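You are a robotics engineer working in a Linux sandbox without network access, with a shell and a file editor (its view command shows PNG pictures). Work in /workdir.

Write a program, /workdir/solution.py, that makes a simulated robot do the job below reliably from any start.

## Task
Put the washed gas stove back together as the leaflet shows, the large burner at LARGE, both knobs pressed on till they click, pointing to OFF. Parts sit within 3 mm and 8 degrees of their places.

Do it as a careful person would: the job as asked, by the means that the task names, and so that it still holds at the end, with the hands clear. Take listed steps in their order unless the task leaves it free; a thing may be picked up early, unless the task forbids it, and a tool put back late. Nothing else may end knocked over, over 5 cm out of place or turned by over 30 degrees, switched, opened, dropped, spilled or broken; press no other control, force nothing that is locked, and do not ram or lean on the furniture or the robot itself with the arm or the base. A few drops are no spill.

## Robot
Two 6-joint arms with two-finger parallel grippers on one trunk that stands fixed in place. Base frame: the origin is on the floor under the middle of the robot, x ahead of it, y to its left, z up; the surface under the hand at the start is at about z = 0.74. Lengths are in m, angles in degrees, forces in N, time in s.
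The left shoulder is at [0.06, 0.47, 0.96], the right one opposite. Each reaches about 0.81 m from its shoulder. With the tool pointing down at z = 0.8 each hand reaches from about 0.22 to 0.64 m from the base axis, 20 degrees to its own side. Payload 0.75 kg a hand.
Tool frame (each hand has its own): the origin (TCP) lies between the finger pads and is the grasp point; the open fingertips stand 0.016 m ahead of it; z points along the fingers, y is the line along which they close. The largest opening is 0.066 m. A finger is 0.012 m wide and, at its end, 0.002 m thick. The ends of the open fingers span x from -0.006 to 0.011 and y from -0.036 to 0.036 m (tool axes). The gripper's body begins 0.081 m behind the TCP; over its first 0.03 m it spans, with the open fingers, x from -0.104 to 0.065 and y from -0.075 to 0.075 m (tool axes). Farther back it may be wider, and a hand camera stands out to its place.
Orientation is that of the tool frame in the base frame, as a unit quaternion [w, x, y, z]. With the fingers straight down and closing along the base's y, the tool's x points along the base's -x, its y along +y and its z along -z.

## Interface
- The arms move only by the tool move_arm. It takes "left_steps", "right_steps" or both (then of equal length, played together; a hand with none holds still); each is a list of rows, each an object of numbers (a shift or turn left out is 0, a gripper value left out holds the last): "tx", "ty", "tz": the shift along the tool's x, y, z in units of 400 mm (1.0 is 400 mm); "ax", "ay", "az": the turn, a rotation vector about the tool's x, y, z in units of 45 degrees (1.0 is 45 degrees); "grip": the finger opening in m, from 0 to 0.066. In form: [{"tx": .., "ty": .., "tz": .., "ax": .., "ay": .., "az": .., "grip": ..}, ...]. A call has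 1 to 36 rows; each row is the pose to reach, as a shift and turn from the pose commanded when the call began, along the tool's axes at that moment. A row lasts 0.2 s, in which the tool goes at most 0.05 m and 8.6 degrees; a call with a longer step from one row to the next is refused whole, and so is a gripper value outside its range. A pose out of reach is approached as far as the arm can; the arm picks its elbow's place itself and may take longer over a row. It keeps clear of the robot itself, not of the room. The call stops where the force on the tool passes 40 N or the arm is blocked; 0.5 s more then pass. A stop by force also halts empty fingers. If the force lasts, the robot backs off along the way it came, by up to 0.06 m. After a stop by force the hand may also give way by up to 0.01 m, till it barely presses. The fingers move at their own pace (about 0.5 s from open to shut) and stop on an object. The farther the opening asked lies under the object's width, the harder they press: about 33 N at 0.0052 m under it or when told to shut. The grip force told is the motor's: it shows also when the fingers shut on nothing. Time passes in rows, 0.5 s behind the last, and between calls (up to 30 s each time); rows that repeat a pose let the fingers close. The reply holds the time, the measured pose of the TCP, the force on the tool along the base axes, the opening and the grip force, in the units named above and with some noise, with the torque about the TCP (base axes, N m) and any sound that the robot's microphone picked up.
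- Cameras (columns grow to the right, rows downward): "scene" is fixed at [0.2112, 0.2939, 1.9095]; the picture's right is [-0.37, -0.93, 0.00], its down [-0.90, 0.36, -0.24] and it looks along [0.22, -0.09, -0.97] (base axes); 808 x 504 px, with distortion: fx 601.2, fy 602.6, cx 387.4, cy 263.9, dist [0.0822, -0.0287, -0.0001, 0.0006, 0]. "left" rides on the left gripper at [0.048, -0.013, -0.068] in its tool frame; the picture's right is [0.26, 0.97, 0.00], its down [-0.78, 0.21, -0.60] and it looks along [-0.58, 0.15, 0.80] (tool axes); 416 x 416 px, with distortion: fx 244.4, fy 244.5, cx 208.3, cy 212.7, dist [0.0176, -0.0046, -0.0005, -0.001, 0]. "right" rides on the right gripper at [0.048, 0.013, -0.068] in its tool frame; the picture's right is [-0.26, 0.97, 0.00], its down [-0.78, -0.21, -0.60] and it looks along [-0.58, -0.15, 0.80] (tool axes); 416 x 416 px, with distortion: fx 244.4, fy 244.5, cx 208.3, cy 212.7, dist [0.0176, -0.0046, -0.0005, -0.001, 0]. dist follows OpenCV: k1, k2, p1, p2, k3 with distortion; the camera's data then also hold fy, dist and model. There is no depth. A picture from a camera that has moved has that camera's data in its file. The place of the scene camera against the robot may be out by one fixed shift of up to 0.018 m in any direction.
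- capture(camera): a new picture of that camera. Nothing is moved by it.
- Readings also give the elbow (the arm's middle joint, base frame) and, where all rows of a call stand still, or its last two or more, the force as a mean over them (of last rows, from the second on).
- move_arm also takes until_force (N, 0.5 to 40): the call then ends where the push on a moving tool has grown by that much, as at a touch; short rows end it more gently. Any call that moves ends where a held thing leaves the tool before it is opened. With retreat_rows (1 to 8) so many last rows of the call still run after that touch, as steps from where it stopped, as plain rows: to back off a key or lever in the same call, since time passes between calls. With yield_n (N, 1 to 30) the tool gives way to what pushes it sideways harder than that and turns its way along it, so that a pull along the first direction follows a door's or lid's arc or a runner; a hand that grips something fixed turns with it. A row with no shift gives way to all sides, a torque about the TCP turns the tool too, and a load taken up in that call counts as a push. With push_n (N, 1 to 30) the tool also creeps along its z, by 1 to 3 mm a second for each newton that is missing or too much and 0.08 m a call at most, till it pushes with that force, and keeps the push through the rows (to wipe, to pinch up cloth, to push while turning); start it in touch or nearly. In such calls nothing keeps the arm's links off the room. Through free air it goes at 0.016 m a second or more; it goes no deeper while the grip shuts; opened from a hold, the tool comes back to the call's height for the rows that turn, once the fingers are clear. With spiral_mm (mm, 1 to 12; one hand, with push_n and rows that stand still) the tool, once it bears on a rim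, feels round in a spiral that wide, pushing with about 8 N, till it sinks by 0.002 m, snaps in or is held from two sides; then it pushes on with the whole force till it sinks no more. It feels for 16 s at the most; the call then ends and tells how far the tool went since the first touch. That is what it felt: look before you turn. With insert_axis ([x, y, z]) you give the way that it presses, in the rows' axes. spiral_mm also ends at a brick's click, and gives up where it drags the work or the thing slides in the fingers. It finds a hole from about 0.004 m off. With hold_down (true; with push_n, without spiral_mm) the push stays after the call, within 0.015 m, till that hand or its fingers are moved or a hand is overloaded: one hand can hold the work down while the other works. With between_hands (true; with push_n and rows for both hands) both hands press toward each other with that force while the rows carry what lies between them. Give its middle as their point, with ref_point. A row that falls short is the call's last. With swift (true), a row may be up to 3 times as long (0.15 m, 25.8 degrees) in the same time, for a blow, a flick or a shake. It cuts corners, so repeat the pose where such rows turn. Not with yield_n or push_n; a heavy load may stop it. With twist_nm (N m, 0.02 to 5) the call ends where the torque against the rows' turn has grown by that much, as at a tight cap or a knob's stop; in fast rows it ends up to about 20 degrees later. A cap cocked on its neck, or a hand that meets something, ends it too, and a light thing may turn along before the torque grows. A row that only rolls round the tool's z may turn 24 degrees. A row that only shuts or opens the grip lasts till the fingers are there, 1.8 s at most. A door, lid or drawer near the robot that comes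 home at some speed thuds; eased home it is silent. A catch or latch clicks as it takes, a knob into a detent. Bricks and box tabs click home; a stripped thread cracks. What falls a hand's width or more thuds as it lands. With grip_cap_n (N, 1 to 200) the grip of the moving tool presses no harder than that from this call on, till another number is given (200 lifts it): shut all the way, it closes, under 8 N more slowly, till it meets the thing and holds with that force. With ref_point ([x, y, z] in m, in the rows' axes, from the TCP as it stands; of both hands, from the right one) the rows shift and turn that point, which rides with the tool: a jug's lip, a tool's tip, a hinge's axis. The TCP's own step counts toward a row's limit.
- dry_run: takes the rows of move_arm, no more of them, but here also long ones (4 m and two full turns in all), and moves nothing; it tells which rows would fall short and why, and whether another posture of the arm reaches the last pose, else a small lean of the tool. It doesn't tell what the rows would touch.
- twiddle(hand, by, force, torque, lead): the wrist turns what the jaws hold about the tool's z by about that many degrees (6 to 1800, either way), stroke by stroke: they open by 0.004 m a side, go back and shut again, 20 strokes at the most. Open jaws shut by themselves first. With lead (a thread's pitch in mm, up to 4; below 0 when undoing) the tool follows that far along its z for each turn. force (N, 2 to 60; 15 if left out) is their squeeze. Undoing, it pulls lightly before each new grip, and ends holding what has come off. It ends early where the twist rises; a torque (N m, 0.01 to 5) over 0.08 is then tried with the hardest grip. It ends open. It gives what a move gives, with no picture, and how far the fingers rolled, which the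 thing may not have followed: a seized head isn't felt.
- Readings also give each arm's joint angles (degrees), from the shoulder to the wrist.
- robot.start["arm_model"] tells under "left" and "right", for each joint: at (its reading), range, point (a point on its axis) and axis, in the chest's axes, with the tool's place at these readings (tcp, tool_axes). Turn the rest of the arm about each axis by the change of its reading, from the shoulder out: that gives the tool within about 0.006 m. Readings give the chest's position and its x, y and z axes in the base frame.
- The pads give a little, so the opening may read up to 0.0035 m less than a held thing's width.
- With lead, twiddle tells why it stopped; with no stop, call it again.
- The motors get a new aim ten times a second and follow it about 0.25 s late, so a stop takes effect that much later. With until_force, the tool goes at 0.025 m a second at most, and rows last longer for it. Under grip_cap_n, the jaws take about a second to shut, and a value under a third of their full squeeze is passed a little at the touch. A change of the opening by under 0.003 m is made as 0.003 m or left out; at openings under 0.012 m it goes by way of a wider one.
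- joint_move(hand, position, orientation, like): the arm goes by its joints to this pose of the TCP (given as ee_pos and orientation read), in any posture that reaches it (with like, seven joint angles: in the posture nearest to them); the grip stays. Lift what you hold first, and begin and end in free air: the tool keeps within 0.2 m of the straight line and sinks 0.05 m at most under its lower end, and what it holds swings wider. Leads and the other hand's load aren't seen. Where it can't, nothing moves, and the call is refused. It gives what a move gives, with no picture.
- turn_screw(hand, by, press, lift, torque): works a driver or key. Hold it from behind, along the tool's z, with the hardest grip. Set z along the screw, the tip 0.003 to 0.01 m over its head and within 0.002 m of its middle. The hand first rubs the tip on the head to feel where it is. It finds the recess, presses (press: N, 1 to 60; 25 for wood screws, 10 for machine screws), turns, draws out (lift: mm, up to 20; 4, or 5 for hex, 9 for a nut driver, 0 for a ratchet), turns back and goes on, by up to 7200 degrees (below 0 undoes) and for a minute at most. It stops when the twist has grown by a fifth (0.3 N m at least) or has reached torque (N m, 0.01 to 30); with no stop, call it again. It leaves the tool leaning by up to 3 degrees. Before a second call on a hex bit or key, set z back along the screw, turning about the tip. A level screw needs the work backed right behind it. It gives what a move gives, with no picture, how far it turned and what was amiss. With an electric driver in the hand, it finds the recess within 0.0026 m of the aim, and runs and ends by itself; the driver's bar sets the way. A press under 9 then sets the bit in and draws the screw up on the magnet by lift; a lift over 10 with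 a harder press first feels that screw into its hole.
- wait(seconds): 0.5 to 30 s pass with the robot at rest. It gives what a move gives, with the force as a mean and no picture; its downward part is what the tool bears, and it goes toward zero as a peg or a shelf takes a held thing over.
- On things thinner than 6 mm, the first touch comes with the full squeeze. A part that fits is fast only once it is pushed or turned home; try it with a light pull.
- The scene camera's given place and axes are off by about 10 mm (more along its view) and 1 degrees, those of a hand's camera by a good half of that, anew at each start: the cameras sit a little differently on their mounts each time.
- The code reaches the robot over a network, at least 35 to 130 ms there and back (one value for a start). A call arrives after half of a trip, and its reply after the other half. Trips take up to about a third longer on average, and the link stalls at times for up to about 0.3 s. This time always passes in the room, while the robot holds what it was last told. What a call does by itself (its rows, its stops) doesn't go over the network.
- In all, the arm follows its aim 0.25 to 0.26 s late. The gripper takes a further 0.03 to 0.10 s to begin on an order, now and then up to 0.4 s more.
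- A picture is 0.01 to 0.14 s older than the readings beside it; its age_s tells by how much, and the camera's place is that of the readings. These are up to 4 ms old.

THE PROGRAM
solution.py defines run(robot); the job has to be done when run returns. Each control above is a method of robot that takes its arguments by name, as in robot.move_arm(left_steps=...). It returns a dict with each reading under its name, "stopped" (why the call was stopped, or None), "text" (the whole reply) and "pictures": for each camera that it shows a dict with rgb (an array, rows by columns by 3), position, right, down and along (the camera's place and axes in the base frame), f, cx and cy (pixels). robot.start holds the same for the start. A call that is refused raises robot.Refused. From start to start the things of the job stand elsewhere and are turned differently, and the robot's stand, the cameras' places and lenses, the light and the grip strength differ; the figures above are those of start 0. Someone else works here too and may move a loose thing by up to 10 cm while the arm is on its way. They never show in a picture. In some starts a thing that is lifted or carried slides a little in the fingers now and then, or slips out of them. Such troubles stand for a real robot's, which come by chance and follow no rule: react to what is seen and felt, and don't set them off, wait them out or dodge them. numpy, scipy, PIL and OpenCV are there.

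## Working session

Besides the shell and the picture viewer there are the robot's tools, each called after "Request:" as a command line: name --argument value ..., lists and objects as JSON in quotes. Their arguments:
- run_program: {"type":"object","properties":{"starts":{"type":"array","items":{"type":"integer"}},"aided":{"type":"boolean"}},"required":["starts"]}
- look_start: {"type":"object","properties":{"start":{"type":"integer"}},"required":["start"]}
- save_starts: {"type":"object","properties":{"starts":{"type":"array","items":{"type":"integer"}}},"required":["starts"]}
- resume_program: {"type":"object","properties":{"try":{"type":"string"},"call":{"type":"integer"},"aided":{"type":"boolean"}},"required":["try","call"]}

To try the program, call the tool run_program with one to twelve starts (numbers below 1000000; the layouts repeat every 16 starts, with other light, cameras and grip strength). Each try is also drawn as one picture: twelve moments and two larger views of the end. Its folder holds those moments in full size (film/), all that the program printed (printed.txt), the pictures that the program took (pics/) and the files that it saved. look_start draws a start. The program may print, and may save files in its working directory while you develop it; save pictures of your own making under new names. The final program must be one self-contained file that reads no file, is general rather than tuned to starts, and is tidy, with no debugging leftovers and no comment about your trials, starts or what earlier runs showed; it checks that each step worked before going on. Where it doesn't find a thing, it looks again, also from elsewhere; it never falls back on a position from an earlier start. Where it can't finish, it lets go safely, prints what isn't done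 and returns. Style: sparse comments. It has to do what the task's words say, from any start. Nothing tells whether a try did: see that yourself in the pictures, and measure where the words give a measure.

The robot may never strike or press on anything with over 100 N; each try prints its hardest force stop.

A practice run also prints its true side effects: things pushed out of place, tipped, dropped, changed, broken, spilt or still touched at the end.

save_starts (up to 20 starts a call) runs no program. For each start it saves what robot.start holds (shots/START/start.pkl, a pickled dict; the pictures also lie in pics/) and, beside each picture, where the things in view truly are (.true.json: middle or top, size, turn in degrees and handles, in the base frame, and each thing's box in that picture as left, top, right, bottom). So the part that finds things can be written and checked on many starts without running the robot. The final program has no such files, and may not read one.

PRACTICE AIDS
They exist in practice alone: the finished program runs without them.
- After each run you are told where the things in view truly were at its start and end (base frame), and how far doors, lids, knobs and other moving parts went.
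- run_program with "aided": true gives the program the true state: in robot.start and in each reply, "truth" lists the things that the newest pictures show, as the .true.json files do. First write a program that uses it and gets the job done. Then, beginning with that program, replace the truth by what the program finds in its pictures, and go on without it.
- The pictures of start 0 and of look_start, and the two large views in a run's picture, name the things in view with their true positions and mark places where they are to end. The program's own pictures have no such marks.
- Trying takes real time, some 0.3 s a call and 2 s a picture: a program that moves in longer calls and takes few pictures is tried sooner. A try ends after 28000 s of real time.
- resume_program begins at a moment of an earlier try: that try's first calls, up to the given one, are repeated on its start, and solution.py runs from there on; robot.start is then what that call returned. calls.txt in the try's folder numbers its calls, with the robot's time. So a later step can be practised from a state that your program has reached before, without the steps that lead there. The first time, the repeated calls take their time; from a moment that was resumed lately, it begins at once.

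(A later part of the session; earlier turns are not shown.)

```bash
cd /workdir; cat src/c_arm.py
```

```text
# ---------------------------------------------------------------- arms

UPPER, FORE, HAND = np.hypot(0.3, 0.05955), 0.3, 0.2
BEND = np.arctan2(0.05955, 0.3) / DEG
WRIST_TO_TOOL = ry(-90) @ pointing(0, 0)
RANGE = np.array([(-110, 110), (-60, 66), (26, 150), (-110, 110), (14, 120), (-168, 168)])
STICKY = np.array([0.2, 0.35, 0.35, 0, 0, 0.7])


def frames(q):
    """Origin and axes of the shoulder, elbow, wrist and tool, from the shoulder."""
    waist = rz(q[0])
    elbow = waist @ ry(q[1] + BEND)[:, 2] * UPPER
    forearm = waist @ ry(q[1] + q[2] - 90) @ rx(q[3])
    wrist = elbow + forearm[:, 0] * FORE
    tool = forearm @ ry(q[4]) @ rx(q[5]) @ WRIST_TO_TOOL
    return pose(waist), pose(forearm, elbow), pose(forearm, wrist), pose(tool, wrist + tool[:, 2] * HAND)


def strains(q, heading):
    """For each joint, the terms by which it stops off its command: fixed, weight, friction, and local."""
    waist, elbow, wrist, tool = frames(q)
    pitch = waist[:3, 1]
    levers = [(0 * UP, UP), (3.4 * elbow[:3, 3] + 0.9 * wrist[:3, 3], pitch), ((tool - elbow)[:3, 3], pitch),
              (tool[:3, 2], wrist[:3, 0]), (tool[:3, 2], wrist[:3, 1]), (tool[:3, 0], tool[:3, 2])]
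    load = np.array([np.cross(UP, lever) @ axis for lever, axis in levers])
    return np.c_[np.ones(6), load, -heading * (1 + 0.55 * np.abs(load) * (np.arange(6) == 1)), np.ones(6)]


def hand_points(side, opening):
    """Points on the outside of a hand, in its tool frame: fingers first."""
    w = opening / MM / 2
    fingers = [(x, s * (w + 2 + 19.6 * f), 16 - 46 * f) for s in (1, -1) for f in (0, 0.25, 0.5, 0.8, 1.2, 1.7)
               for x in (-2.2 - 16 * f, 7.8 + 9.4 * f)]
    camera = grid((46, 64), (-15 * side - 9, -15 * side + 9), (-86, -70))
    body = grid((-28, 28), (-75, -38, 0, 38, 75), (-81, -111))
    back = np.vstack([grid((-104,), (-21, 21), (-96, -125)), grid((-35, 35), (-35, 35), (-150, -200, -235))])
    return np.vstack([fingers, camera, body, back]) * MM


class Arm:
    """One arm. Poses are true ones, as far as the joint offsets have been calibrated."""

    def __init__(self, robot, name):
        self.robot, self.name, self.side = robot, name, 1 if name == "left" else -1
        self.shoulder = np.array([0.06, 0.47 * self.side, 0.96])
        self.offsets, self.hold = np.zeros(6), None
        # The weights of strains() in degrees, learnt on the way, and their covariance.
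        self.give = np.array([(0, 0, 0.3, 0), (0.29, 0.9, 0.44, 0), (0.25, 0.77, 0.42, 0),
                              (0.1, -0.1, 0.05, 0), (0, 0.15, 0.1, 0), (-0.05, -1.1, 0.25, 0)])
        self.doubt = np.array([np.diag([0.01, 0.02, f, 0]) for f in (0.015, 0.01, 0.015, 0.005, 0.005, 0.01)])
        self.take(robot.start)
        self.command = self.read
        self.given_mount = self.mount = inv(self.read) @ Picture(robot.start["pictures"][name]).T

    def forward(self, q):
        return shift(*self.shoulder) @ frames(q)[3]

    def inverse(self, T):
        w = T[:3, 3] - HAND * T[:3, 2] - self.shoulder
        d = min(np.linalg.norm(w), UPPER + FORE - 1e-6)
        bend = np.arccos((d * d - UPPER ** 2 - FORE ** 2) / (2 * UPPER * FORE))
        rise = np.arctan2(np.hypot(w[0], w[1]), w[2]) - np.arctan2(FORE * np.sin(bend), UPPER + FORE * np.cos(bend))
        q = np.array([np.arctan2(w[1], w[0]), rise, bend]) / DEG + [0, -BEND, BEND]
        W = (rz(q[0]) @ ry(q[1] + q[2] - 90)).T @ T[:3, :3] @ WRIST_TO_TOOL.T
        wrist = np.arctan2(W[1, 0], -W[2, 0]), np.arccos(np.clip(W[0, 0], -1, 1)), np.arctan2(W[0, 1], W[0, 2])
        return np.r_[q, np.array(wrist) / DEG]

    def slack(self, T):
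        """Degrees that the joint nearest to its limit has to spare."""
        q = self.inverse(T) - self.offsets
        return min((q - RANGE[:, 0]).min(), (RANGE[:, 1] - q).min())

    def take(self, reply):
        w, *xyz = reply[self.name + "_orientation"]
        self.read = pose(Rotation.from_quat([*xyz, w]).as_matrix(), reply[self.name + "_ee_pos"])
        self.opening = reply[self.name + "_gripper_width"]
        self.reply = reply

    @property
    def q(self):
        return self.inverse(self.read) + self.offsets

    @property
    def pose(self):
        return self.forward(self.q)

    def look(self):
        """A new picture and where its camera stands."""
        pic = Picture(self.robot.capture(camera=self.name)["pictures"][self.name])
        self.read = pic.T @ inv(self.given_mount)
        return pic, self.pose @ self.mount

    def fingers(self):
        return finger_model(self.opening), inv(self.mount)

    def send(self, commands, grip=None, **options):
        """Plays commanded poses, with rows put in where a step would be too long."""
        rows, last = [], self.command
        for T in commands:
            step = inv(last) @ T
            n = int(max(np.linalg.norm(step[:3, 3]) / 0.047, np.linalg.norm(rotvec(step[:3, :3])) / (8.2 * DEG))) + 1
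            rows += [between(last, T, (k + 1) / n) for k in range(n)]
            last = T
        while rows:
            part, rows, steps = rows[:36], rows[36:], []
            for T in part:
                D = inv(self.command) @ T
                values = np.r_[D[:3, 3] / 0.4, rotvec(D[:3, :3]) / (45 * DEG)]
                steps.append(dict(zip(("tx", "ty", "tz", "ax", "ay", "az"), map(float, values))))
                if grip is not None:
                    steps[-1]["grip"] = float(grip)
            self.take(self.robot.move_arm(**{self.name + "_steps": steps}, **options))
            self.command = part[-1]
            if self.reply["stopped"] or "out of reach" in self.reply["text"]:
                self.command = self.read
                return False
        return True

    def aim(self, q, heading=0):
        """The command under which the joints stop at q when they come the way of `heading`."""
        return self.forward(q - self.offsets - (strains(q, heading) * self.give).sum(1))

    def jump(self, T):
        """Goes to T by the robot's own joint move, which also fixes the commanded pose."""
        T = self.aim(self.inverse(T))
        *xyz, w = map(float, Rotation.from_matrix(T[:3, :3]).as_quat())
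        self.take(self.robot.joint_move(hand=self.name, position=[float(v) for v in T[:3, 3]], orientation=[w, *xyz]))
        self.command = T

    def learn(self, q, heading, run):
        """Kalman update from where the joints stopped short of q, after turning one way by `run`."""
        error, terms = self.q - q, strains(q, heading)
        for j in np.flatnonzero((np.abs(run) >= 1.4 * STICKY) & (np.abs(error) < 1.5)):
            h, P = terms[j], self.doubt[j]
            gain = P @ h / (h @ P @ h + (0.08, 0.13, 0.18, 0.2, 0.22, 0.2)[j] ** 2)
            self.give[j] += gain * error[j]
            self.doubt[j] = P - np.outer(gain, h @ P)

    def follow(self, path, grip=None, touching=False):
        """Runs through joint angles, each joint led by its friction, and relaxes at the end."""
        rows, last, run = [], self.q, np.zeros(6)
        kept = np.exp(-np.abs(path[-1] - last).max() / 40)
        self.give[:, 3] *= kept
        self.doubt[:, 3] *= kept
        self.doubt[:, :, 3] *= kept
        self.doubt[:, 3, 3] += (1 - kept ** 2) * np.array([0.06, 0.12, 0.18, 0.2, 0.2, 0.12]) ** 2 + 0.0005
        for q in path:
            heading = np.clip((q - last) * len(path) / 0.03, -1, 1)
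            run = (run * (run * heading > 0) + q - last) * (np.abs(heading) == 1)
            rows.append(self.aim(q, heading))
            last = q
        if not self.send(rows + [rows[-1]] * 2 + [self.aim(last)], grip):
            raise Miss("the %s arm was stopped" % self.name)
        if not touching:
            self.learn(last, heading, run)

    def line(self, A, B, step):
        n = int(max(np.linalg.norm((B - A)[:3, 3]) / step, np.linalg.norm(rotvec(A[:3, :3].T @ B[:3, :3])) / DEG / 4)) + 1
        return [self.inverse(between(A, B, (k + 1) / n)) for k in range(n)]

    def points(self):
        """The outside of the hand and of what it holds."""
        points = hand_points(self.side, 0.066)
        if self.hold:
            a = np.arange(0, 2 * np.pi, np.pi / 6)
            rim = np.c_[np.cos(a), np.sin(a), 0 * a] * self.hold.part.kind.radius
            points = np.vstack([points, apply(self.hold.T, rim)])
        return points

    def raised(self, T, floor):
        return shift(z=max(0.0, floor - apply(T, self.points())[:, 2].min())) @ T

    def travel(self, T, floor, grip=None):
        """Rises, crosses to T with everything above the height `floor`, and sinks to T."""
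        start, points = self.pose, self.points()
        A, B = self.raised(start, floor), self.raised(T, floor)
        path = self.line(start, A, 0.012) if A[2, 3] > start[2, 3] + 2 * MM else []
        qa, qb = self.inverse(A), self.inverse(B)
        n = int(max(np.abs(qb - qa).max() / 4.5, np.linalg.norm((B - A)[:3, 3]) / 0.022)) + 2
        for f in np.arange(1, n + 1) / n:
            q = qa + (qb - qa) * f * f * (3 - 2 * f)
            X = apply(self.forward(q), points)
            lowest = X[X[:, 2].argmin()]
            q[1] -= max(0.0, floor - lowest[2]) / np.linalg.norm((lowest - self.shoulder)[:2]) / DEG
            path.append(q)
        self.follow(path + (self.line(B, T, 0.012) if B[2, 3] > T[2, 3] + 0.1 * MM else []), grip)

    def joints_for(self, T, point):
        """Joint angles that bring `point` of the tool to its place in T; tiny turns of sticky joints are left out."""
        now, q, goal = self.q, self.inverse(T), apply(T, point)
        free = np.abs(q - now) >= STICKY
        q = np.where(free, q, now)

        def misfit(q):
            here = self.forward(q)
            return np.r_[apply(here, point) - goal, rotvec(here[:3, :3] @ T[:3, :3].T)] / spread(0.2, 0.2, 1, 0.7, 0.7, 0.7)

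        for _ in range(2):
            r = misfit(q)
            J = np.stack([misfit(q + 0.01 * e) - r for e in np.eye(6)[free]], 1) * 100
            q[free] -= np.linalg.solve(J.T @ J + 0.1 * np.eye(free.sum()), J.T @ r)
        return q

    def steer(self, T, point, within=1.2 * MM, tries=2, touching=False):
        """Goes a short way, and again until the readings put `point` within reach of its place."""
        if self.slack(T) < -8:
            raise Miss("the %s arm cannot reach there" % self.name)
        for attempt in range(tries):
            off = apply(self.pose, point) - apply(T, point)
            if attempt and np.hypot(*off[:2]) < within and abs(off[2]) < 1.5 * within:
                return
            start, q = self.q, self.joints_for(T, point)
            path = self.line(self.pose, self.forward(q), 0.006)
            for k, row in enumerate(path):
                row[[0, 3, 5]] = (start + (q - start) * (k + 1) / len(path))[[0, 3, 5]]
            self.follow(path, touching=touching)

    def grip(self, opening):
        if not self.send([self.command] * 3, opening):
            raise Miss("the %s hand was stopped" % self.name)
```

```bash
cd /workdir; cat src/d_plan.py
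```

```text
# ---------------------------------------------------------------- the bench and the ways across it

PAD = np.array([2.5, 0, 11]) * MM
TILTS = (0, 10, 18, 24, 30, 35, 40, 45, 50, 54)


class Part:
    def __init__(self, kind, T):
        self.kind, self.T = kind, T


def grip_pose(grip, tilt):
    """The tool in the frame of the part that it holds."""
    tips, azimuth, lean = grip
    R = rx(lean) @ pointing(azimuth, tilt)
    return pose(R, tips + UP * (5 * np.cos(tilt * DEG) + 7 * np.sin(tilt * DEG)) * MM - R @ PAD)


class Bench:
    """Where the stove, the loose parts and the parts fitted on each side are."""

    def __init__(self, stove, large):
        self.stove, self.large, self.body = stove, large, stove_model(large)
        self.loose, self.fitted = [], {1: [], -1: []}

    def parts(self, skip=()):
        return [p for p in self.loose + self.fitted[1] + self.fitted[-1] if p not in skip]

    def scenery(self, view, skip=()):
        things = [(self.body, self.stove), (TABLE, self.stove)] + [(p.kind.body, p.T) for p in self.parts(skip)]
        return [(body, view @ T) for body, T in things]

    def seat(self, kind, side):
        x = SPINDLE_X if kind is KNOB else JET_X
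        return self.stove @ pose(rz(45 if kind is SUPPORT else 0), (x * MM, side * BURNER_Y * MM, kind.seat))

    def ceiling(self, skip=()):
        """A height at which a hand clears everything on the bench."""
        return max([self.stove[2, 3] + 0.017] + [p.T[2, 3] + p.kind.height for p in self.parts(skip)]) + 0.022

    def room(self, X, skip=(), deck=True):
        """How near the points X come to anything but the board."""
        S = apply(inv(self.stove), X) / MM
        gaps = [np.maximum(X[:, 0] - 0.19, X[:, 2] - 0.84),
                np.maximum(0.78 * (LEAFLET_X - S[:, 0]) + 0.62 * (S[:, 2] + DECK / MM), np.abs(S[:, 1]) - 215) * MM]
        if deck:
            gaps.append((np.abs(S) - [HALF_DEPTH + 8, HALF_WIDTH, 0] + np.minimum(S, 0) * [0, 0, 2]).max(1) * MM)
        for x, radius in ((JET_X, 14), (SPINDLE_X, 11)):
            gaps.append(np.maximum(np.hypot(S[:, 0] - x, np.abs(S[:, 1]) - BURNER_Y) - radius, S[:, 2] - 17) * MM)
        for p in self.parts(skip):
            d = X - p.T[:3, 3]
            gaps.append(np.maximum(np.hypot(d[:, 0], d[:, 1]) - p.kind.radius, d[:, 2] - p.kind.height))
        return min(g.min() for g in gaps)

    def stance(self, arm, part, T, grip):
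        """The best of the equal ways to hold a part at T by `grip`: (cost, turn about its axis)."""
        kind = part.kind
        points, best = hand_points(arm.side, kind.opening), (np.inf, 0)
        skip = [part] + [p for p in self.parts() if np.linalg.norm((p.T - T)[:2, 3]) < 0.012]
        on_deck = T[2, 3] > self.stove[2, 3] - 0.01
        if on_deck:
            points = points[24:]
        lift = shift(z=max(0.03, self.ceiling([part]) - T[2, 3]))
        for turn in np.arange(0, 360, kind.period or 10):
            tool = T @ pose(rz(turn)) @ grip
            slack = arm.slack(tool)
            if slack > 0:
                slack = min(slack, arm.slack(lift @ tool))
            if slack > 0:
                room = self.room(apply(tool, points), skip, not on_deck)
                if room > 3 * MM:
                    q = arm.inverse(tool)
                    cost = 12 / (slack + 3) + 0.01 / min(room, 0.03) + (q[3] / 90) ** 2 + (q[5] / 200) ** 2
                    best = min(best, (cost, turn))
        return best

    def holds(self, arms, part, T, tilts):
        """All ways to hold a part at T, as (cost, arm, grip), best first."""
        found = []
        for arm in arms:
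            for tilt in tilts:
                for grip in (grip_pose(g, tilt) for g in part.kind.grips):
                    found.append((self.stance(arm, part, T, grip)[0] + ((tilt - 18) / 25) ** 2, arm, grip))
        return sorted((h for h in found if h[0] < np.inf), key=lambda h: h[0])

    def extend(self, holds, part, T):
        """The best of some holds if the part is to be held at T as well."""
        best = np.inf, None, None
        for cost, arm, grip in holds:
            if cost < best[0]:
                best = min(best, (cost + self.stance(arm, part, T, grip)[0], arm, grip), key=lambda h: h[0])
        return best

    def free_spots(self, part):
        """Places on the board where a part can be put down, with their gap to the next thing."""
        r, spots = part.kind.radius, []
        step = max(0.02, 0.06 - r) if part.kind is not SUPPORT else 0.04
        for x, y in grid(np.arange(-0.29 + r, 0.1, step), np.arange(-0.43 + r, 0.43 - r, step)):
            T = self.stove @ shift(x, y, -DECK)
            gap = self.room(T[None, :3, 3], [part]) - r
            if gap > 0.008 and x < -HALF_DEPTH * MM or gap > 0.04:
                spots.append((gap, T))
        return spots

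    def plan(self, arms, part, goal):
        """The next leg on a part's way to its goal: (cost of the whole way, arm, grip, where it ends)."""
        last = self.holds(arms, part, goal, TILTS[2:])
        best = *self.extend(last, part, part.T), goal
        if best[0] > 6 and last:
            first = self.holds(arms, part, part.T, TILTS)[:6]
            for gap, spot in self.free_spots(part):
                for turn in np.arange(0, part.kind.period, 30) if part.kind.period else (0,):
                    T = spot @ pose(rz(turn))
                    cost = self.extend(last[:4], part, T)[0] + 0.015 / min(gap, 0.03)
                    if cost + 1 < best[0]:
                        more, arm, grip = self.extend(first, part, T)
                        best = min(best, (cost + more, arm, grip, T), key=lambda b: b[0])
        return best
```

```bash
cd /workdir; cat src/e_job.py
```

```text
# ---------------------------------------------------------------- the job

# Views of the stove for calibration: turn from the straight way, tilt, distance.
VIEWS = ((0, 8, 0.31), (-28, 0, 0.26), (28, 4, 0.27), (0, 26, 0.31), (10, -8, 0.21), (-14, 16, 0.23))
# Where a part is tried in turn when it rests on the rim of its seat, in mm.
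FEEL = ((0, 0), (0, 0), (1.5, 0), (-1.5, 0), (0, 1.5), (0, -1.5), (3, 0), (-3, 0))


class Track:
    """How the bench lies off its place as one arm sees it near a seat: x moves it about that seat."""

    def __init__(self, centre):
        self.centre, self.x, self.fresh = centre, np.zeros(6), True
        self.mean, self.cov = np.zeros(6), np.diag(spread(3, 3, 2, 0.3, 0.3, 0.4) ** 2)

    def at(self, x):
        return self.centre @ nudge(x) @ inv(self.centre)

    @property
    def error(self):
        return self.at(self.x)

    def update(self, x, cov):
        self.x, self.mean[:3], self.fresh = x, x[:3], False
        self.cov[:3, :3] = cov[:3, :3] + np.diag(np.array([0.5, 0.5, 0.4]) * MM) ** 2


class Hold:
    """How a part sits in the fingers: x moves it about the pads, as far as they let it."""

    def __init__(self, part, grip, seen):
        self.part, self.x, self.match = part, np.zeros(6), 0.8
        self.nominal = shift(*(seen - inv(grip))[:3, 3] * [part.kind is not PAN, 0, 1]) @ inv(grip)
        self.pads = pose(pointing(0, 180 - lean_of(grip)).T, PAD)
        self.sigma = spread(*{PAN: (1, 0.4, 1.5, 3, 3, 2), SUPPORT: (2, 0.4, 2, 1.5, 4, 1)}.get(
            part.kind, (2, 0.4, 2, 1.5, 4, 1 if part.kind.period else 0)))

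    def at(self, x):
        return self.pads @ nudge(x) @ inv(self.pads) @ self.nominal

    @property
    def T(self):
        return self.at(self.x)


class Job:
    def __init__(self, robot):
        self.robot, self.arms = robot, [Arm(robot, "left"), Arm(robot, "right")]
        self.bench = self.eye = None
        self.views, self.out = [], None

    # ------------------------------------------------------------ getting ready

    @staticmethod
    def rest_pose(arm):
        return pose(pointing(50 * arm.side, 0), arm.shoulder + [0.16, 0.19 * arm.side, 0.05])

    def park(self):
        if self.out:
            self.out.travel(self.rest_pose(self.out), self.bench.ceiling() + 0.02)
            self.out = None

    def use(self, arm):
        if self.out is not arm:
            self.park()
        self.out = arm

    def scene_picture(self):
        return Picture(self.robot.capture(camera="scene")["pictures"]["scene"])

    def find_fingers(self, arm):
        """Corrects the hand camera's place on the hand by the fingers that it sees."""
        pic = arm.look()[0]
        body, T = arm.fingers()
        steps = np.arange(-14, 14.1, 1.4) * MM
        T = T @ scan(pic, [(body, T)], 0, grid(steps, steps, steps), blur=2.5)
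        T, fit = fit_body(pic, body, T, [], spread(10, 10, 10, 0.3, 0.3, 0.3), (10, 6, 4, 3))
        if fit.match[0] > 0.5:
            arm.mount = inv(T)

    def start_up(self):
        for arm in self.arms:
            arm.jump(self.rest_pose(arm))
            arm.grip(0.066)
        pic = self.scene_picture()
        match, stove, large = find_stove(pic, pic.T, [])
        if match < 0.3:
            raise Miss("the stove was not found")
        self.bench = Bench(level(stove), large)
        self.bench.stove[2, 3] = BOARD_Z + DECK
        self.first_guess = self.bench.stove.copy()
        for arm in self.arms:
            self.calibrate(arm)
        self.park()
        self.eye = self.bench.stove @ inv(stove) @ pic.T

    def calibrate(self, arm):
        """Looks at the stove from several postures and finds the offsets of the arm's joints."""
        self.use(arm)
        for turn, tilt, distance in VIEWS:
            target = apply(self.bench.stove, [-0.03, 0.06 * arm.side, 0])
            way = target - arm.shoulder
            T = pose(pointing(np.arctan2(way[1], way[0]) / DEG + turn, tilt))
            T[:3, 3] = target - apply(T @ arm.mount, [0, 0, distance])
            T[2, 3] = max(T[2, 3], 0.91)
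            for _ in range(30):
                if arm.slack(T) < 8 and arm.inverse(T)[2] < 60:
                    T[:2, 3] -= 0.01 * way[:2] / np.linalg.norm(way[:2])
            if arm.slack(T) < 5:
                continue
            arm.travel(T, 0.89)
            if not any(a is arm for a, *_ in self.views):
                self.find_fingers(arm)
            pic, camera = arm.look()
            scene = self.bench.scenery(inv(camera)) + [arm.fingers()]
            body, T = scene[0]
            steps = np.arange(-54, 55, 3) * MM
            T = T @ scan(pic, scene, 0, grid(steps, steps, [0]), turns_about(UP, np.arange(-6, 7, 2)), 3.0)
            fit = Fit(pic, lambda x: [(body, T @ nudge(x)), (TABLE, T @ nudge(x)), arm.fingers()],
                      spread(20, 20, 20, 4, 4, 4), 1, (14, 10, 6, 4, 3, 2))
            if fit.match[0] > 0.5 and fit.seen[0] > 100:
                self.views.append((arm, arm.inverse(arm.read), fit.scene[0][1], fit.cov))
                self.solve_offsets()
        if sum(a is arm for a, *_ in self.views) < 2:
            raise Miss("the %s hand could not make out the stove" % arm.name)

    def solve_offsets(self):
        play = np.diag(spread(1, 1, 1, 0.3, 0.3, 0.3) ** 2)
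        weights = [np.linalg.cholesky(np.linalg.inv(cov + play)).T for *_, cov in self.views]
        prior = np.r_[np.full(12, 2.5), 0.02, 0.02, 1.0]

        def stove_at(x):
            return self.first_guess @ pose(rz(x[14]), (x[12], x[13], 0))

        def misfit(u):
            x = u * prior
            out = [u]
            for (arm, q, T, _), W in zip(self.views, weights):
                camera = arm.forward(q + x[:12].reshape(2, 6)[self.arms.index(arm)]) @ arm.mount
                out.append(W @ twist(inv(camera @ T) @ stove_at(x)))
            return np.concatenate(out)

        x = least_squares(misfit, np.zeros(15), loss="soft_l1", f_scale=2).x * prior
        self.arms[0].offsets, self.arms[1].offsets = x[:6], x[6:12]
        self.bench.stove = stove_at(x)

    def survey(self):
        """Finds the loose parts in a new picture of the scene camera."""
        self.park()
        bench, pic = self.bench, self.scene_picture()
        bench.loose = []
        scene = bench.scenery(inv(self.eye))
        found = find_parts(pic, self.eye, BOARD_Z, scene[:1] + scene[2:], scene[1:2])
        for kind in KINDS:
            wanted = sum(step.count(kind) for step in STEPS) - sum(p.kind is kind for p in bench.parts())
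            bench.loose += [Part(kind, T) for _, k, T in found if k is kind][:wanted]

    # ------------------------------------------------------------ taking a part

    def sight(self, arm, part, across):
        """Measures a lying part with the hand camera."""
        pic, camera = arm.look()
        others = self.bench.scenery(inv(camera), [part]) + [arm.fingers()]
        turns = turns_about(UP, np.arange(-20, 21, 10) if part.kind.period and across > 8 else (0,))
        T, fit = home_in(pic, part.kind, inv(camera) @ part.T, others, across, spread(4, 4, 3, 1, 1, 6),
                         (-4, 0, 4) if across > 8 else (-2.5, 0, 2.5), turns)
        if fit.match[0] < 0.25:
            raise Miss("the %s is not where it was" % part.kind.name)
        return level(camera @ T)

    def pick(self, arm, part, grip):
        bench, kind = self.bench, part.kind
        self.use(arm)
        grip = pose(rz(bench.stance(arm, part, part.T, grip)[1])) @ grip
        floor = bench.ceiling()
        arm.travel(arm.raised(shift(z=0.05) @ part.T @ grip, BOARD_Z + 0.075), floor, kind.opening)
        part.T = self.sight(arm, part, 18)
        arm.steer(shift(z=0.022) @ part.T @ grip, PAD, 1.5 * MM, 2)
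        for look in range(5):
            part.T = self.sight(arm, part, 5)
            off = apply(arm.pose, PAD) - apply(part.T @ grip, PAD)
            if np.hypot(*off[:2]) < (1.8 + 0.4 * look) * MM and abs(off[2]) < (1 + 0.6 * look) * MM:
                break
            arm.steer(part.T @ grip, PAD, 1 * MM, 3, part.kind is PAN)
        else:
            raise Miss("the fingers did not get round the " + kind.name)
        arm.grip(0.0)
        arm.hold = Hold(part, grip, inv(arm.pose) @ part.T)
        if not -4.5 * MM < arm.opening - kind.width < 3 * MM:
            raise Miss("the fingers did not close on the " + kind.name)
        arm.steer(shift(z=0.03) @ arm.pose, PAD, 3 * MM, 1)
        self.check_hold(arm)

    def check_hold(self, arm, pic=None, camera=None):
        """Measures how the part sits in the fingers, and searches more widely if it seems to have slid."""
        if pic is None:
            pic, camera = arm.look()
        hold, kind = arm.hold, arm.hold.part.kind
        others = self.bench.scenery(inv(camera), [hold.part]) + [arm.fingers()]

        def fit_from(start, reaches):
            return Fit(pic, lambda x: [(kind.body, inv(arm.mount) @ hold.at(x))] + others, hold.sigma, 1, reaches, start)

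        best = fit_from(hold.x, (6, 4, 3, 2))
        if best.match[0] < hold.match - 0.1:
            for drop, swing in grid((0, -3, -6), (-14, -7, 0, 7, 14)):
                start = hold.x + spread(0, 0, drop, *((swing, 0) if kind is PAN else (0, swing)), 0)
                fit = fit_from(start, (9, 6, 4, 3, 2))
                best = max(best, fit, key=lambda f: f.match[0] - 0.04 * (f is fit))
        if best.match[0] < 0.2:
            raise Miss("the %s is not in the fingers" % kind.name)
        hold.x, hold.match = best.x, best.match[0]

    # ------------------------------------------------------------ fitting a part

    def watch(self, arm, part, side, track, loose=False):
        """Fits stove, fitted parts and `part` to a new picture; gives the part's pose on the bench."""
        bench, hold, (pic, camera) = self.bench, arm.hold, arm.look()
        stack = [p for p in bench.fitted[side] if (p.kind is KNOB) == (part.kind is KNOB)]
        if loose:
            self.check_hold(arm, pic, camera)

        def build(x):
            V = inv(camera) @ track.at(track.mean + x[:6])
            below = [(p.kind.body, V @ shift(*x[12 + 2 * k:14 + 2 * k]) @ p.T) for k, p in enumerate(stack)]
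            rest = bench.scenery(V, stack + [part])
            own = inv(arm.mount) @ hold.at(x[6:12]) if hold else V @ part.T @ nudge(x[6:12])
            return [(part.kind.body, own), rest[0]] + below + rest[1:] + [arm.fingers()]

        sigma = hold.sigma if hold else spread(2, 2, 2, 2, 2, 3 if part.kind.period else 0)
        root = np.diag(np.r_[np.zeros(6), sigma, np.full(2 * len(stack), 0.5 * MM)])
        root[:6, :6] = np.linalg.cholesky(track.cov)
        start = np.r_[track.x - track.mean, hold.x if hold else np.zeros(6), np.zeros(2 * len(stack))]
        starts = [start]
        if track.fresh:
            starts += [start + np.r_[step, np.zeros(len(start) - 3)] * MM for step in np.vstack([np.eye(3), -np.eye(3)]) * 3.5]
        fit = max((Fit(pic, build, root, 2 + len(stack), (7, 5, 3, 2), x) for x in starts),
                  key=lambda f: f.match[1:] @ np.sqrt(f.seen[1:]))
        if fit.match[0] < 0.1:
            raise Miss("the %s is not where it should be" % part.kind.name)
        for k, p in enumerate(stack):
            p.T = shift(*fit.x[12 + 2 * k:14 + 2 * k]) @ p.T
        if hold:
            hold.x = fit.x[6:12]
        track.update(track.mean + fit.x[:6], fit.cov)
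        return inv(track.error) @ camera @ fit.scene[0][1]

    def guide(self, kind, side):
        """The seat of a part, centred on the fitted part that guides it."""
        seat = self.bench.seat(kind, side)
        for p in self.bench.fitted[side]:
            if kind in RINGS and p.kind in BASES or kind in CAPS and p.kind in RINGS or (kind, p.kind) == (SUPPORT, PAN):
                seat[:2, 3] = p.T[:2, 3]
        return seat

    def fit_part(self, arm, part, side):
        bench, kind, hold, track = self.bench, part.kind, arm.hold, Track(self.bench.seat(part.kind, side))
        turn = pose(rz(bench.stance(arm, part, self.guide(kind, side), inv(hold.T))[1]))

        def go(height, aside=(0, 0), **options):
            seat = track.error @ self.guide(kind, side) @ turn @ shift(*aside, height)
            arm.steer(seat @ inv(hold.T), hold.T[:3, 3], **options)

        def offset(loose=False):
            part.T = self.watch(arm, part, side, track, loose)
            return inv(self.guide(kind, side) @ turn) @ part.T

        arm.travel(shift(z=kind.entry + 0.035) @ self.guide(kind, side) @ turn @ inv(hold.T), bench.ceiling([part]))
        offset(True)
        go(kind.entry + 0.016, tries=1)
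        offset(True)
        for aside in np.array(FEEL) * MM:
            for _ in range(3):
                go(kind.entry + 4 * MM, aside)
                off = offset(True)[:3, 3]
                if np.linalg.norm(off[:2] - aside) < 1.5 * MM:
                    break
            go(-4 * MM, aside, tries=1, touching=True)
            off = offset()[:3, 3]
            if 3 * MM < off[2] < kind.entry - 3 * MM:
                go(-8 * MM, tries=1, touching=True)
                off = offset()[:3, 3]
            if off[2] < (kind.entry - 3 * MM if kind is KNOB else 3 * MM):
                break
            arm.steer(shift(z=max(kind.entry - off[2], 0) + 5 * MM) @ arm.pose, PAD, tries=1, touching=True)
        else:
            raise Miss("the %s does not go onto its seat" % kind.name)
        if kind is KNOB:
            self.press(arm)
            offset()
        self.let_go(arm)
        offset()
        part.T = level(part.T)
        part.T[2, 3] = bench.seat(kind, side)[2, 3]
        bench.loose.remove(part)
        bench.fitted[side].append(part)

    def press(self, arm):
        down = arm.pose[:3, :3].T @ [0, 0, -1.0]
        arm.send([arm.command] * 5, push_n=22, spiral_mm=3, insert_axis=[float(v) for v in down])
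        arm.command = arm.read

    def let_go(self, arm):
        arm.grip(arm.hold.part.kind.opening)
        arm.hold = None
        arm.steer(shift(z=0.025) @ arm.pose, PAD, 3 * MM, 1, touching=True)

    def put_down(self, arm, part, spot):
        turn = pose(rz(self.bench.stance(arm, part, spot, inv(arm.hold.T))[1]))
        T = spot @ turn @ inv(arm.hold.T)
        arm.travel(shift(z=0.012) @ T, self.bench.ceiling([part]))
        arm.steer(shift(z=-0.003) @ T, arm.hold.T[:3, 3], tries=1, touching=True)
        part.T = spot @ turn
        self.let_go(arm)

    def do_step(self, kind, side):
        bench = self.bench
        for _ in range(4):
            part = max((p for p in bench.loose if p.kind is kind), key=lambda p: p.T[1, 3] * side)
            goal = bench.seat(kind, side)
            _, arm, grip, end = bench.plan(self.arms, part, goal)
            try:
                self.pick(arm, part, grip)
            except Miss as miss:
                print(miss)
                if arm.hold:
                    raise
                self.survey()
                continue
            if end is goal:
                return self.fit_part(arm, part, side)
            self.put_down(arm, part, end)
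        raise Miss("gave up")


def run(robot):
    job = Job(robot)
    job.start_up()
    job.survey()
    for kinds in STEPS:
        for kind, side in zip(kinds, (job.bench.large, -job.bench.large)):
            try:
                job.do_step(kind, side)
            except Miss as miss:
                print(miss)
                return
    job.park()
```

```bash
cd /workdir; cat dev/tail.py; echo ------; cat dev/build.sh; echo ------; cat dev/show.py; echo -----; cat dev/off.py; echo -----; cat tmp/exp3.py; echo ----; cat tmp/pl.py; ls tmp runs shots; ls shots/5 shots/5/pics
```

```text
# ================= development wrapper =================
import pickle as _pk, traceback as _tb, time as _time
_LOG, _FITS, _J, _SNAP = [], [], [], []
np.set_printoptions(suppress=True, linewidth=200, precision=1)


class _Rec:
    def __init__(s, robot):
        s._r, s.start, s.Refused = robot, robot.start, robot.Refused
        _LOG.append(('start', {}, robot.start))

    def __getattr__(s, name):
        def call(**kw):
            r = getattr(s._r, name)(**kw)
            _LOG.append((name, kw, r))
            if name != 'capture':
                extra = [l for l in r['text'].split('\n') if l and not l.startswith(('left_', 'right_', 'chest', 'clock', 'left joints', 'right joints', 'stops so', 'truth'))]
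                if extra or r['stopped']: _p('   !!', r['stopped'], extra)
            return r
        return call


def _p(*a):
    print('%3d' % (len(_LOG) - 1), *a)


def _wrap(cls, name, after=None, before=None):
    f = getattr(cls, name)
    def g(*a, **k):
        if before: before(*a, **k)
        try:
            r = f(*a, **k)
        except Miss as e:
            if name in ('sight', 'watch', 'check_hold'): _p('  MISS', name, e, _m())
            raise
        if after: after(r, *a, **k)
        return r
    setattr(cls, name, g)


def _best(call):
    F = [f for f in _FITS[-60:] if f.call == call]; F = [f for f in F if f.stage == F[-1].stage and len(f.match) == len(F[-1].match)]
    if F[-1].stage == ['watch']: return max(F, key=lambda f: f.match[1:] @ np.sqrt(f.seen[1:]))
    return max(F, key=lambda f: f.match[0]) if F[-1].stage in (['sight'], ['check_hold']) else F[-1]


def _m():
    f = _best(_FITS[-1].call)
    return 'm ' + ' '.join('%.2f/%d' % ms for ms in zip(f.match, f.seen))


def _six(T):
    return '%s %s' % (T[:3, 3] * 1e3, rotvec(T[:3, :3]) / DEG)


def _fit_after(r, f, pic, *a, **k):
    f.pic, f.call = pic, len(_LOG) - 1
    _FITS.append(f)
    import sys
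    f.stage = [fr.name for fr in _tb.extract_stack() if fr.name in ('sight', 'watch', 'check_hold', 'calibrate', 'find_fingers', 'survey', 'start_up')][-1:]
    f.cam = None
    if _J and _J[0].out is not None:
        f.cam = _J[0].out.pose @ _J[0].out.mount
        f.arm = (_J[0].out.name, _J[0].out.opening, _J[0].out.hold is not None)


def _name(body):
    for k in KINDS:
        if body is k.body: return k.name
    return 'table' if body is TABLE else 'stove' if len(body) > 8 else 'fingers'


def _watch(r, j, arm, part, side, *a, **k):
    _SNAP[-1]['watches'].append(dict(call=len(_LOG) - 1, held=arm.hold is not None, opening=arm.opening, loose=a[1] if len(a) > 1 else False, off=(inv(j.guide(part.kind, side)) @ r)[:3, 3], stack=[p.T.copy() for p in j.bench.fitted[side]])) if _SNAP else 0
    o = inv(j.guide(part.kind, side)) @ r; c = j.bench.seat(part.kind, side)
    _p('  watch' if arm.hold else '  CHECK', o[:3, 3] * 1e3, 'lean %.1f' % lean_of(o), 'yaw %.1f' % wrap(yaw_of(o), part.kind.period) if part.kind.period else '', 'err', _six(inv(c) @ a[0].error @ c), _m(), 'F', arm.reply[arm.name + '_contact_force'], arm.hold.x / spread(1, 1, 1, 1, 1, 1) if arm.hold else '')


_wrap(Fit, '__init__', _fit_after)
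_wrap(Job, 'find_fingers', lambda r, j, arm: _p('fingers', _six(inv(arm.mount) @ arm.given_mount), _m()))
_wrap(Job, 'solve_offsets', lambda r, j: _p(' view', j.views[-1][0].offsets, _m(), _six(inv(j.views[-1][0].forward(j.views[-1][1] + j.views[-1][0].offsets) @ j.views[-1][0].mount @ j.views[-1][2]) @ j.bench.stove)))
_wrap(Job, '__init__', lambda r, j, *a: _J.append(j))
_wrap(Job, 'start_up', lambda r, j: (0, _p('stove', _six(j.bench.stove), [a.give[:, 2].round(2).tolist() for a in j.arms])))
_wrap(Job, 'survey', lambda r, j, *a: _p('survey', [(p.kind.name, *(p.T[:2, 3] * 1e3).round().astype(int).tolist()) for p in j.bench.loose]))
_wrap(Job, 'pick', None, lambda j, arm, part, grip: _p('PICK', part.kind.name, arm.name, 'tilt %.0f' % (180 - lean_of(grip)), 't=%.0f' % max(a.reply['clock'] for a in j.arms)))
_wrap(Job, 'sight', lambda r, j, arm, part, *a, **k: _p('  sight', (inv(part.T) @ r)[:3, 3] * 1e3, 'z %.1f' % ((r[2, 3] - BOARD_Z) * 1e3), 'pad', apply(inv(r) @ arm.pose, PAD) * 1e3, _m()))
_wrap(Job, 'check_hold', lambda r, j, arm, *a: a or _p('  hold', arm.hold.x / spread(1, 1, 1, 1, 1, 1), 'lean %.1f' % lean_of(arm.pose @ arm.hold.T), 'w %.1f' % (arm.opening * 1e3), 'm %.2f' % arm.hold.match))
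_wrap(Job, 'watch', _watch)
_wrap(Job, 'fit_part', None, lambda j, arm, part, side: _SNAP.append(dict(watches=[], stove=j.bench.stove.copy(), large=j.bench.large, side=side, kind=part.kind.name, arm=arm.name,
      loose=[(p.kind.name, p.T.copy()) for p in j.bench.loose if p is not part], fitted={s: [(p.kind.name, p.T.copy()) for p in P] for s, P in j.bench.fitted.items()},
      offsets=arm.offsets.copy(), mount=arm.mount, given=arm.given_mount, hold={k: v for k, v in vars(arm.hold).items() if k != 'part'})))
_wrap(Job, 'put_down', lambda r, j, arm, part, spot: _p('PUT', spot[:3, 3] * 1e3))
_run = run
_print = print
_OUT = []


def print(*a):
    _OUT.append(' '.join(map(str, a)))


def run(robot):
    t0 = _time.process_time()
    try:
        _run(_Rec(robot))
    except Exception:
        print(_tb.format_exc())
    finally:
        print('cpu %.0f s, pictures %d' % (_time.process_time() - t0, sum(l[0] == 'capture' for l in _LOG)))
        _print('\n'.join([l[:200] for l in _OUT if not l[:3].strip().isdigit() or 'MISS' in l][-12:]))
        if 'OFFLINE' not in globals():
            open('trace.txt', 'w').write('\n'.join(_OUT) + '\n')
            last = {}
            for f in _FITS: last.setdefault(f.call, []).append(f)
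            for c, F in last.items():
                _FITS[:] = F; last[c] = _best(c)
            fits = [dict(call=f.call, stage=f.stage, cam=f.cam, arm=getattr(f, 'arm', None), match=f.match, seen=f.seen, scene=[(_name(b), T) for b, T in f.scene]) for f in last.values()]
            _pk.dump((_LOG, fits), open('log.pkl', 'wb'))
            _pk.dump(_SNAP, open('snap.pkl', 'wb'))
            for call, f in last.items():
                cv2.imwrite('fit%03d.jpg' % call, _draw(f)[..., ::-1], [1, 88])


def _draw(f, k=2):
    im = cv2.resize((255 * (f.pic.rgb / 255.) ** 0.7).astype(np.uint8), None, fx=k, fy=k, interpolation=cv2.INTER_CUBIC)
    for i in range(len(f.match)):
        o = Outline(f.pic, f.scene, i)
        for u, v in (o.uv + 0.5) * k - 0.5:
            cv2.circle(im, (int(round(u * 8)), int(round(v * 8))), 6, [(0, 255, 0), (255, 0, 255), (0, 255, 255), (255, 255, 0)][i % 4], -1, cv2.LINE_AA, 3)
    return im[::-1, ::-1] if im.shape[0] == im.shape[1] else im
------
#!/bin/bash
# build.sh [dev|final] [extra.py]
cd /workdir
out=solution.py; : > $out
for f in src/*.py $2; do [ -s $out ] && printf '\n\n' >> $out; cat $f >> $out; done
[ "$1" = dev ] && cat dev/tail.py >> $out
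python3 -m py_compile $out && wc -l $out
------
"""show.py RUN call[,call...] [cols] [scale] [crop x0,y0,x1,y1] -> tmp/a.png"""
import sys,glob,cv2; sys.path.insert(0,'/workdir/dev')
from mont import mont
run=glob.glob('/workdir/runs/%03d_*'%int(sys.argv[1]))[0]; calls=[int(c) for c in sys.argv[2].split(',')]
ims=[cv2.imread(f'{run}/fit{c:03d}.jpg')[...,::-1] for c in calls]
if len(sys.argv)>5:
    x0,y0,x1,y1=map(int,sys.argv[5].split(',')); ims=[i[y0:y1,x0:x1] for i in ims]
mont(ims,'/workdir/tmp/a.png',int(sys.argv[3]) if len(sys.argv)>3 else 2,calls,float(sys.argv[4]) if len(sys.argv)>4 else 1.0)
-----
"""offline helpers: load(run) -> records with pictures and scenes rebuilt from the present sources"""
import sys,glob,pickle,time; sys.path.insert(0,'/workdir/dev')
from mont import mont
OFFLINE=True
exec(''.join(open(f).read()+'\n' for f in sorted(glob.glob('/workdir/src/*.py'))))
_t=open('/workdir/dev/tail.py').read(); exec(_t[_t.index('def _draw'):])
np.set_printoptions(suppress=True,linewidth=200,precision=2)
BY={k.name:k for k in KINDS}
def load(n):
    L,F=pickle.load(open(glob.glob('/workdir/runs/%03d_*/log.pkl'%n)[0],'rb'))
    for f in F:
        f['run']=n; f['data']=list(L[f['call']][2]['pictures'].values())[0]; f['stage']=f['stage'][0]
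        f['truth']=L[f['call']][2].get('truth',[])
    return L,F
def scene_of(f,bodies={}):
    return [(bodies[n] if n in bodies else BY[n].body if n in BY else TABLE if n=='table' else stove_model(1) if n=='stove' else finger_model(f['arm'][1]),T) for n,T in f['scene']]
def six(T): return np.r_[T[:3,3]*1e3,rotvec(T[:3,:3])/DEG]
-----
STEPS_ALL, COUNT = STEPS, [0]
def press(self, arm):
    COUNT[0] += 1
    z0 = arm.pose[2, 3]
    def say(tag): print(tag, 'dz %.1f' % ((arm.pose[2, 3] - z0) * 1e3), 'cmd-read', (arm.command - arm.read)[:3, 3] * 1e3, 'F', arm.reply[arm.name + '_contact_force'], arm.reply.get(arm.name + '_mean force'), arm.reply['stopped'], [k for k in arm.reply if 'sound' in k or 'hear' in k])
    if COUNT[0] == 1:
        for k in range(7):
            F = np.array(arm.reply[arm.name + '_contact_force'])
            T = shift(F[0] * 0.0005, F[1] * 0.0005, -0.009) @ arm.command
            ok = arm.send([T, T, T]); say('manual')
            if not ok or 'click' in arm.reply['text']: break
        arm.follow([arm.q], touching=True); say('relax')
    else:
        down = arm.pose[:3, :3].T @ [0, 0, -1.0]
        try:
            arm.send([arm.command] * 8, push_n=24, insert_axis=[float(v) for v in down]); say('axis')
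        except self.robot.Refused as e:
            print('refused', e)
            arm.send([arm.command] * 8, push_n=24); say('plain')
        arm.command = arm.read
Job.press = press
def run(robot):
    job = Job(robot)
    job.start_up()
    job.survey()
    for side in (1, -1):
        job.do_step(KNOB, side)
    job.park()
----
import sys,time,glob; sys.path.insert(0,'dev')
import geo
exec(''.join(open(f).read() for f in sorted(glob.glob('src/*.py'))))
def world(s):
    TR={}
    for ss in [x for x in list(range(16))+[16,19,23,35] if x%16==s]:
        for t in geo.truth(ss): TR[(t['name'],tuple(t['centre']))]=t
    TR=list(TR.values())
    st=[t for t in TR if 'gas stove' in t['name']][0]; R=rz(st['yaw']+90); TS=pose(R,np.array(st['centre'])*[1,1,0]+[0,0,.802]+R@[-0.007,0,0])
    b=Bench(TS,1)
    for t in TR:
        for k in KINDS:
            if k.name in t['name']: b.loose.append(Part(k,pose(rz(t['yaw']+{KNOB:90,SUPPORT:45}.get(k,0)),[*t['centre'][:2],BOARD_Z])))
    return b
if __name__=='__main__':
  class Rb: start=geo.start(0)
  arms=[Arm(Rb,'left'),Arm(Rb,'right')]
  for s in range(16):
    b=world(s); out=[]; t0=time.time()
    for kinds in STEPS:
        for side,k in ((1,kinds[0]),(-1,kinds[1])):
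            C=[p for p in b.loose if p.kind is k]; G=b.seat(k,side)
            if not C: out.append('  ?   '); b.fitted[side].append(Part(k,G)); continue
            p=max(C,key=lambda p:p.T[1,3]*side)
            txt=''
            for leg in range(3):
                c,a,g,T=b.plan(arms,p,G)
                if a is None: txt+='FAIL'; break
                txt+=f"{a.name[0]}{180-lean_of(g):.0f}:{c:.1f}"
                if T is G: break
                txt+=f"({p.T[0,3]:.2f},{p.T[1,3]:.2f}>{T[0,3]:.2f},{T[1,3]:.2f})"; p.T=T
            out.append(txt)
            b.loose.remove(p); p.T=G; b.fitted[side].append(p)
    print(f'{s:2d}',b.stove[:2,3].round(2),' '.join(out),f'{time.time()-t0:.0f}s')
runs:
002_start8
003_start0
004_start11
006_start4
007_start0
008_start7
009_start8
010_start8
011_start8
012_start8
013_start8
014_start8
015_start8
016_start5
016_start8

shots:
0
1
10
11
12
13
14
15
16
19
2
23
3
35
4
5
6
7
8
9

tmp:
a.png
an1.py
cal.py
cal2.py
cal3.py
cal4.pkl
cal4b.pkl
det.py
exp1.py
exp2.py
exp3.py
fing.py
fr.py
g.npy
m0.png
m1.png
m2.png
m3.png
o0
o1
parts.py
pl.py
t.py
t1.py
t2.py
t3.py
t4.py
t5.py
t6.py
truth.txt
shots/5:
pics
start.pkl

shots/5/pics:
000_left.json
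000_left.png
000_left.true.json
000_right.json
000_right.png
000_right.true.json
000_scene.json
000_scene.png
000_scene.true.json
```

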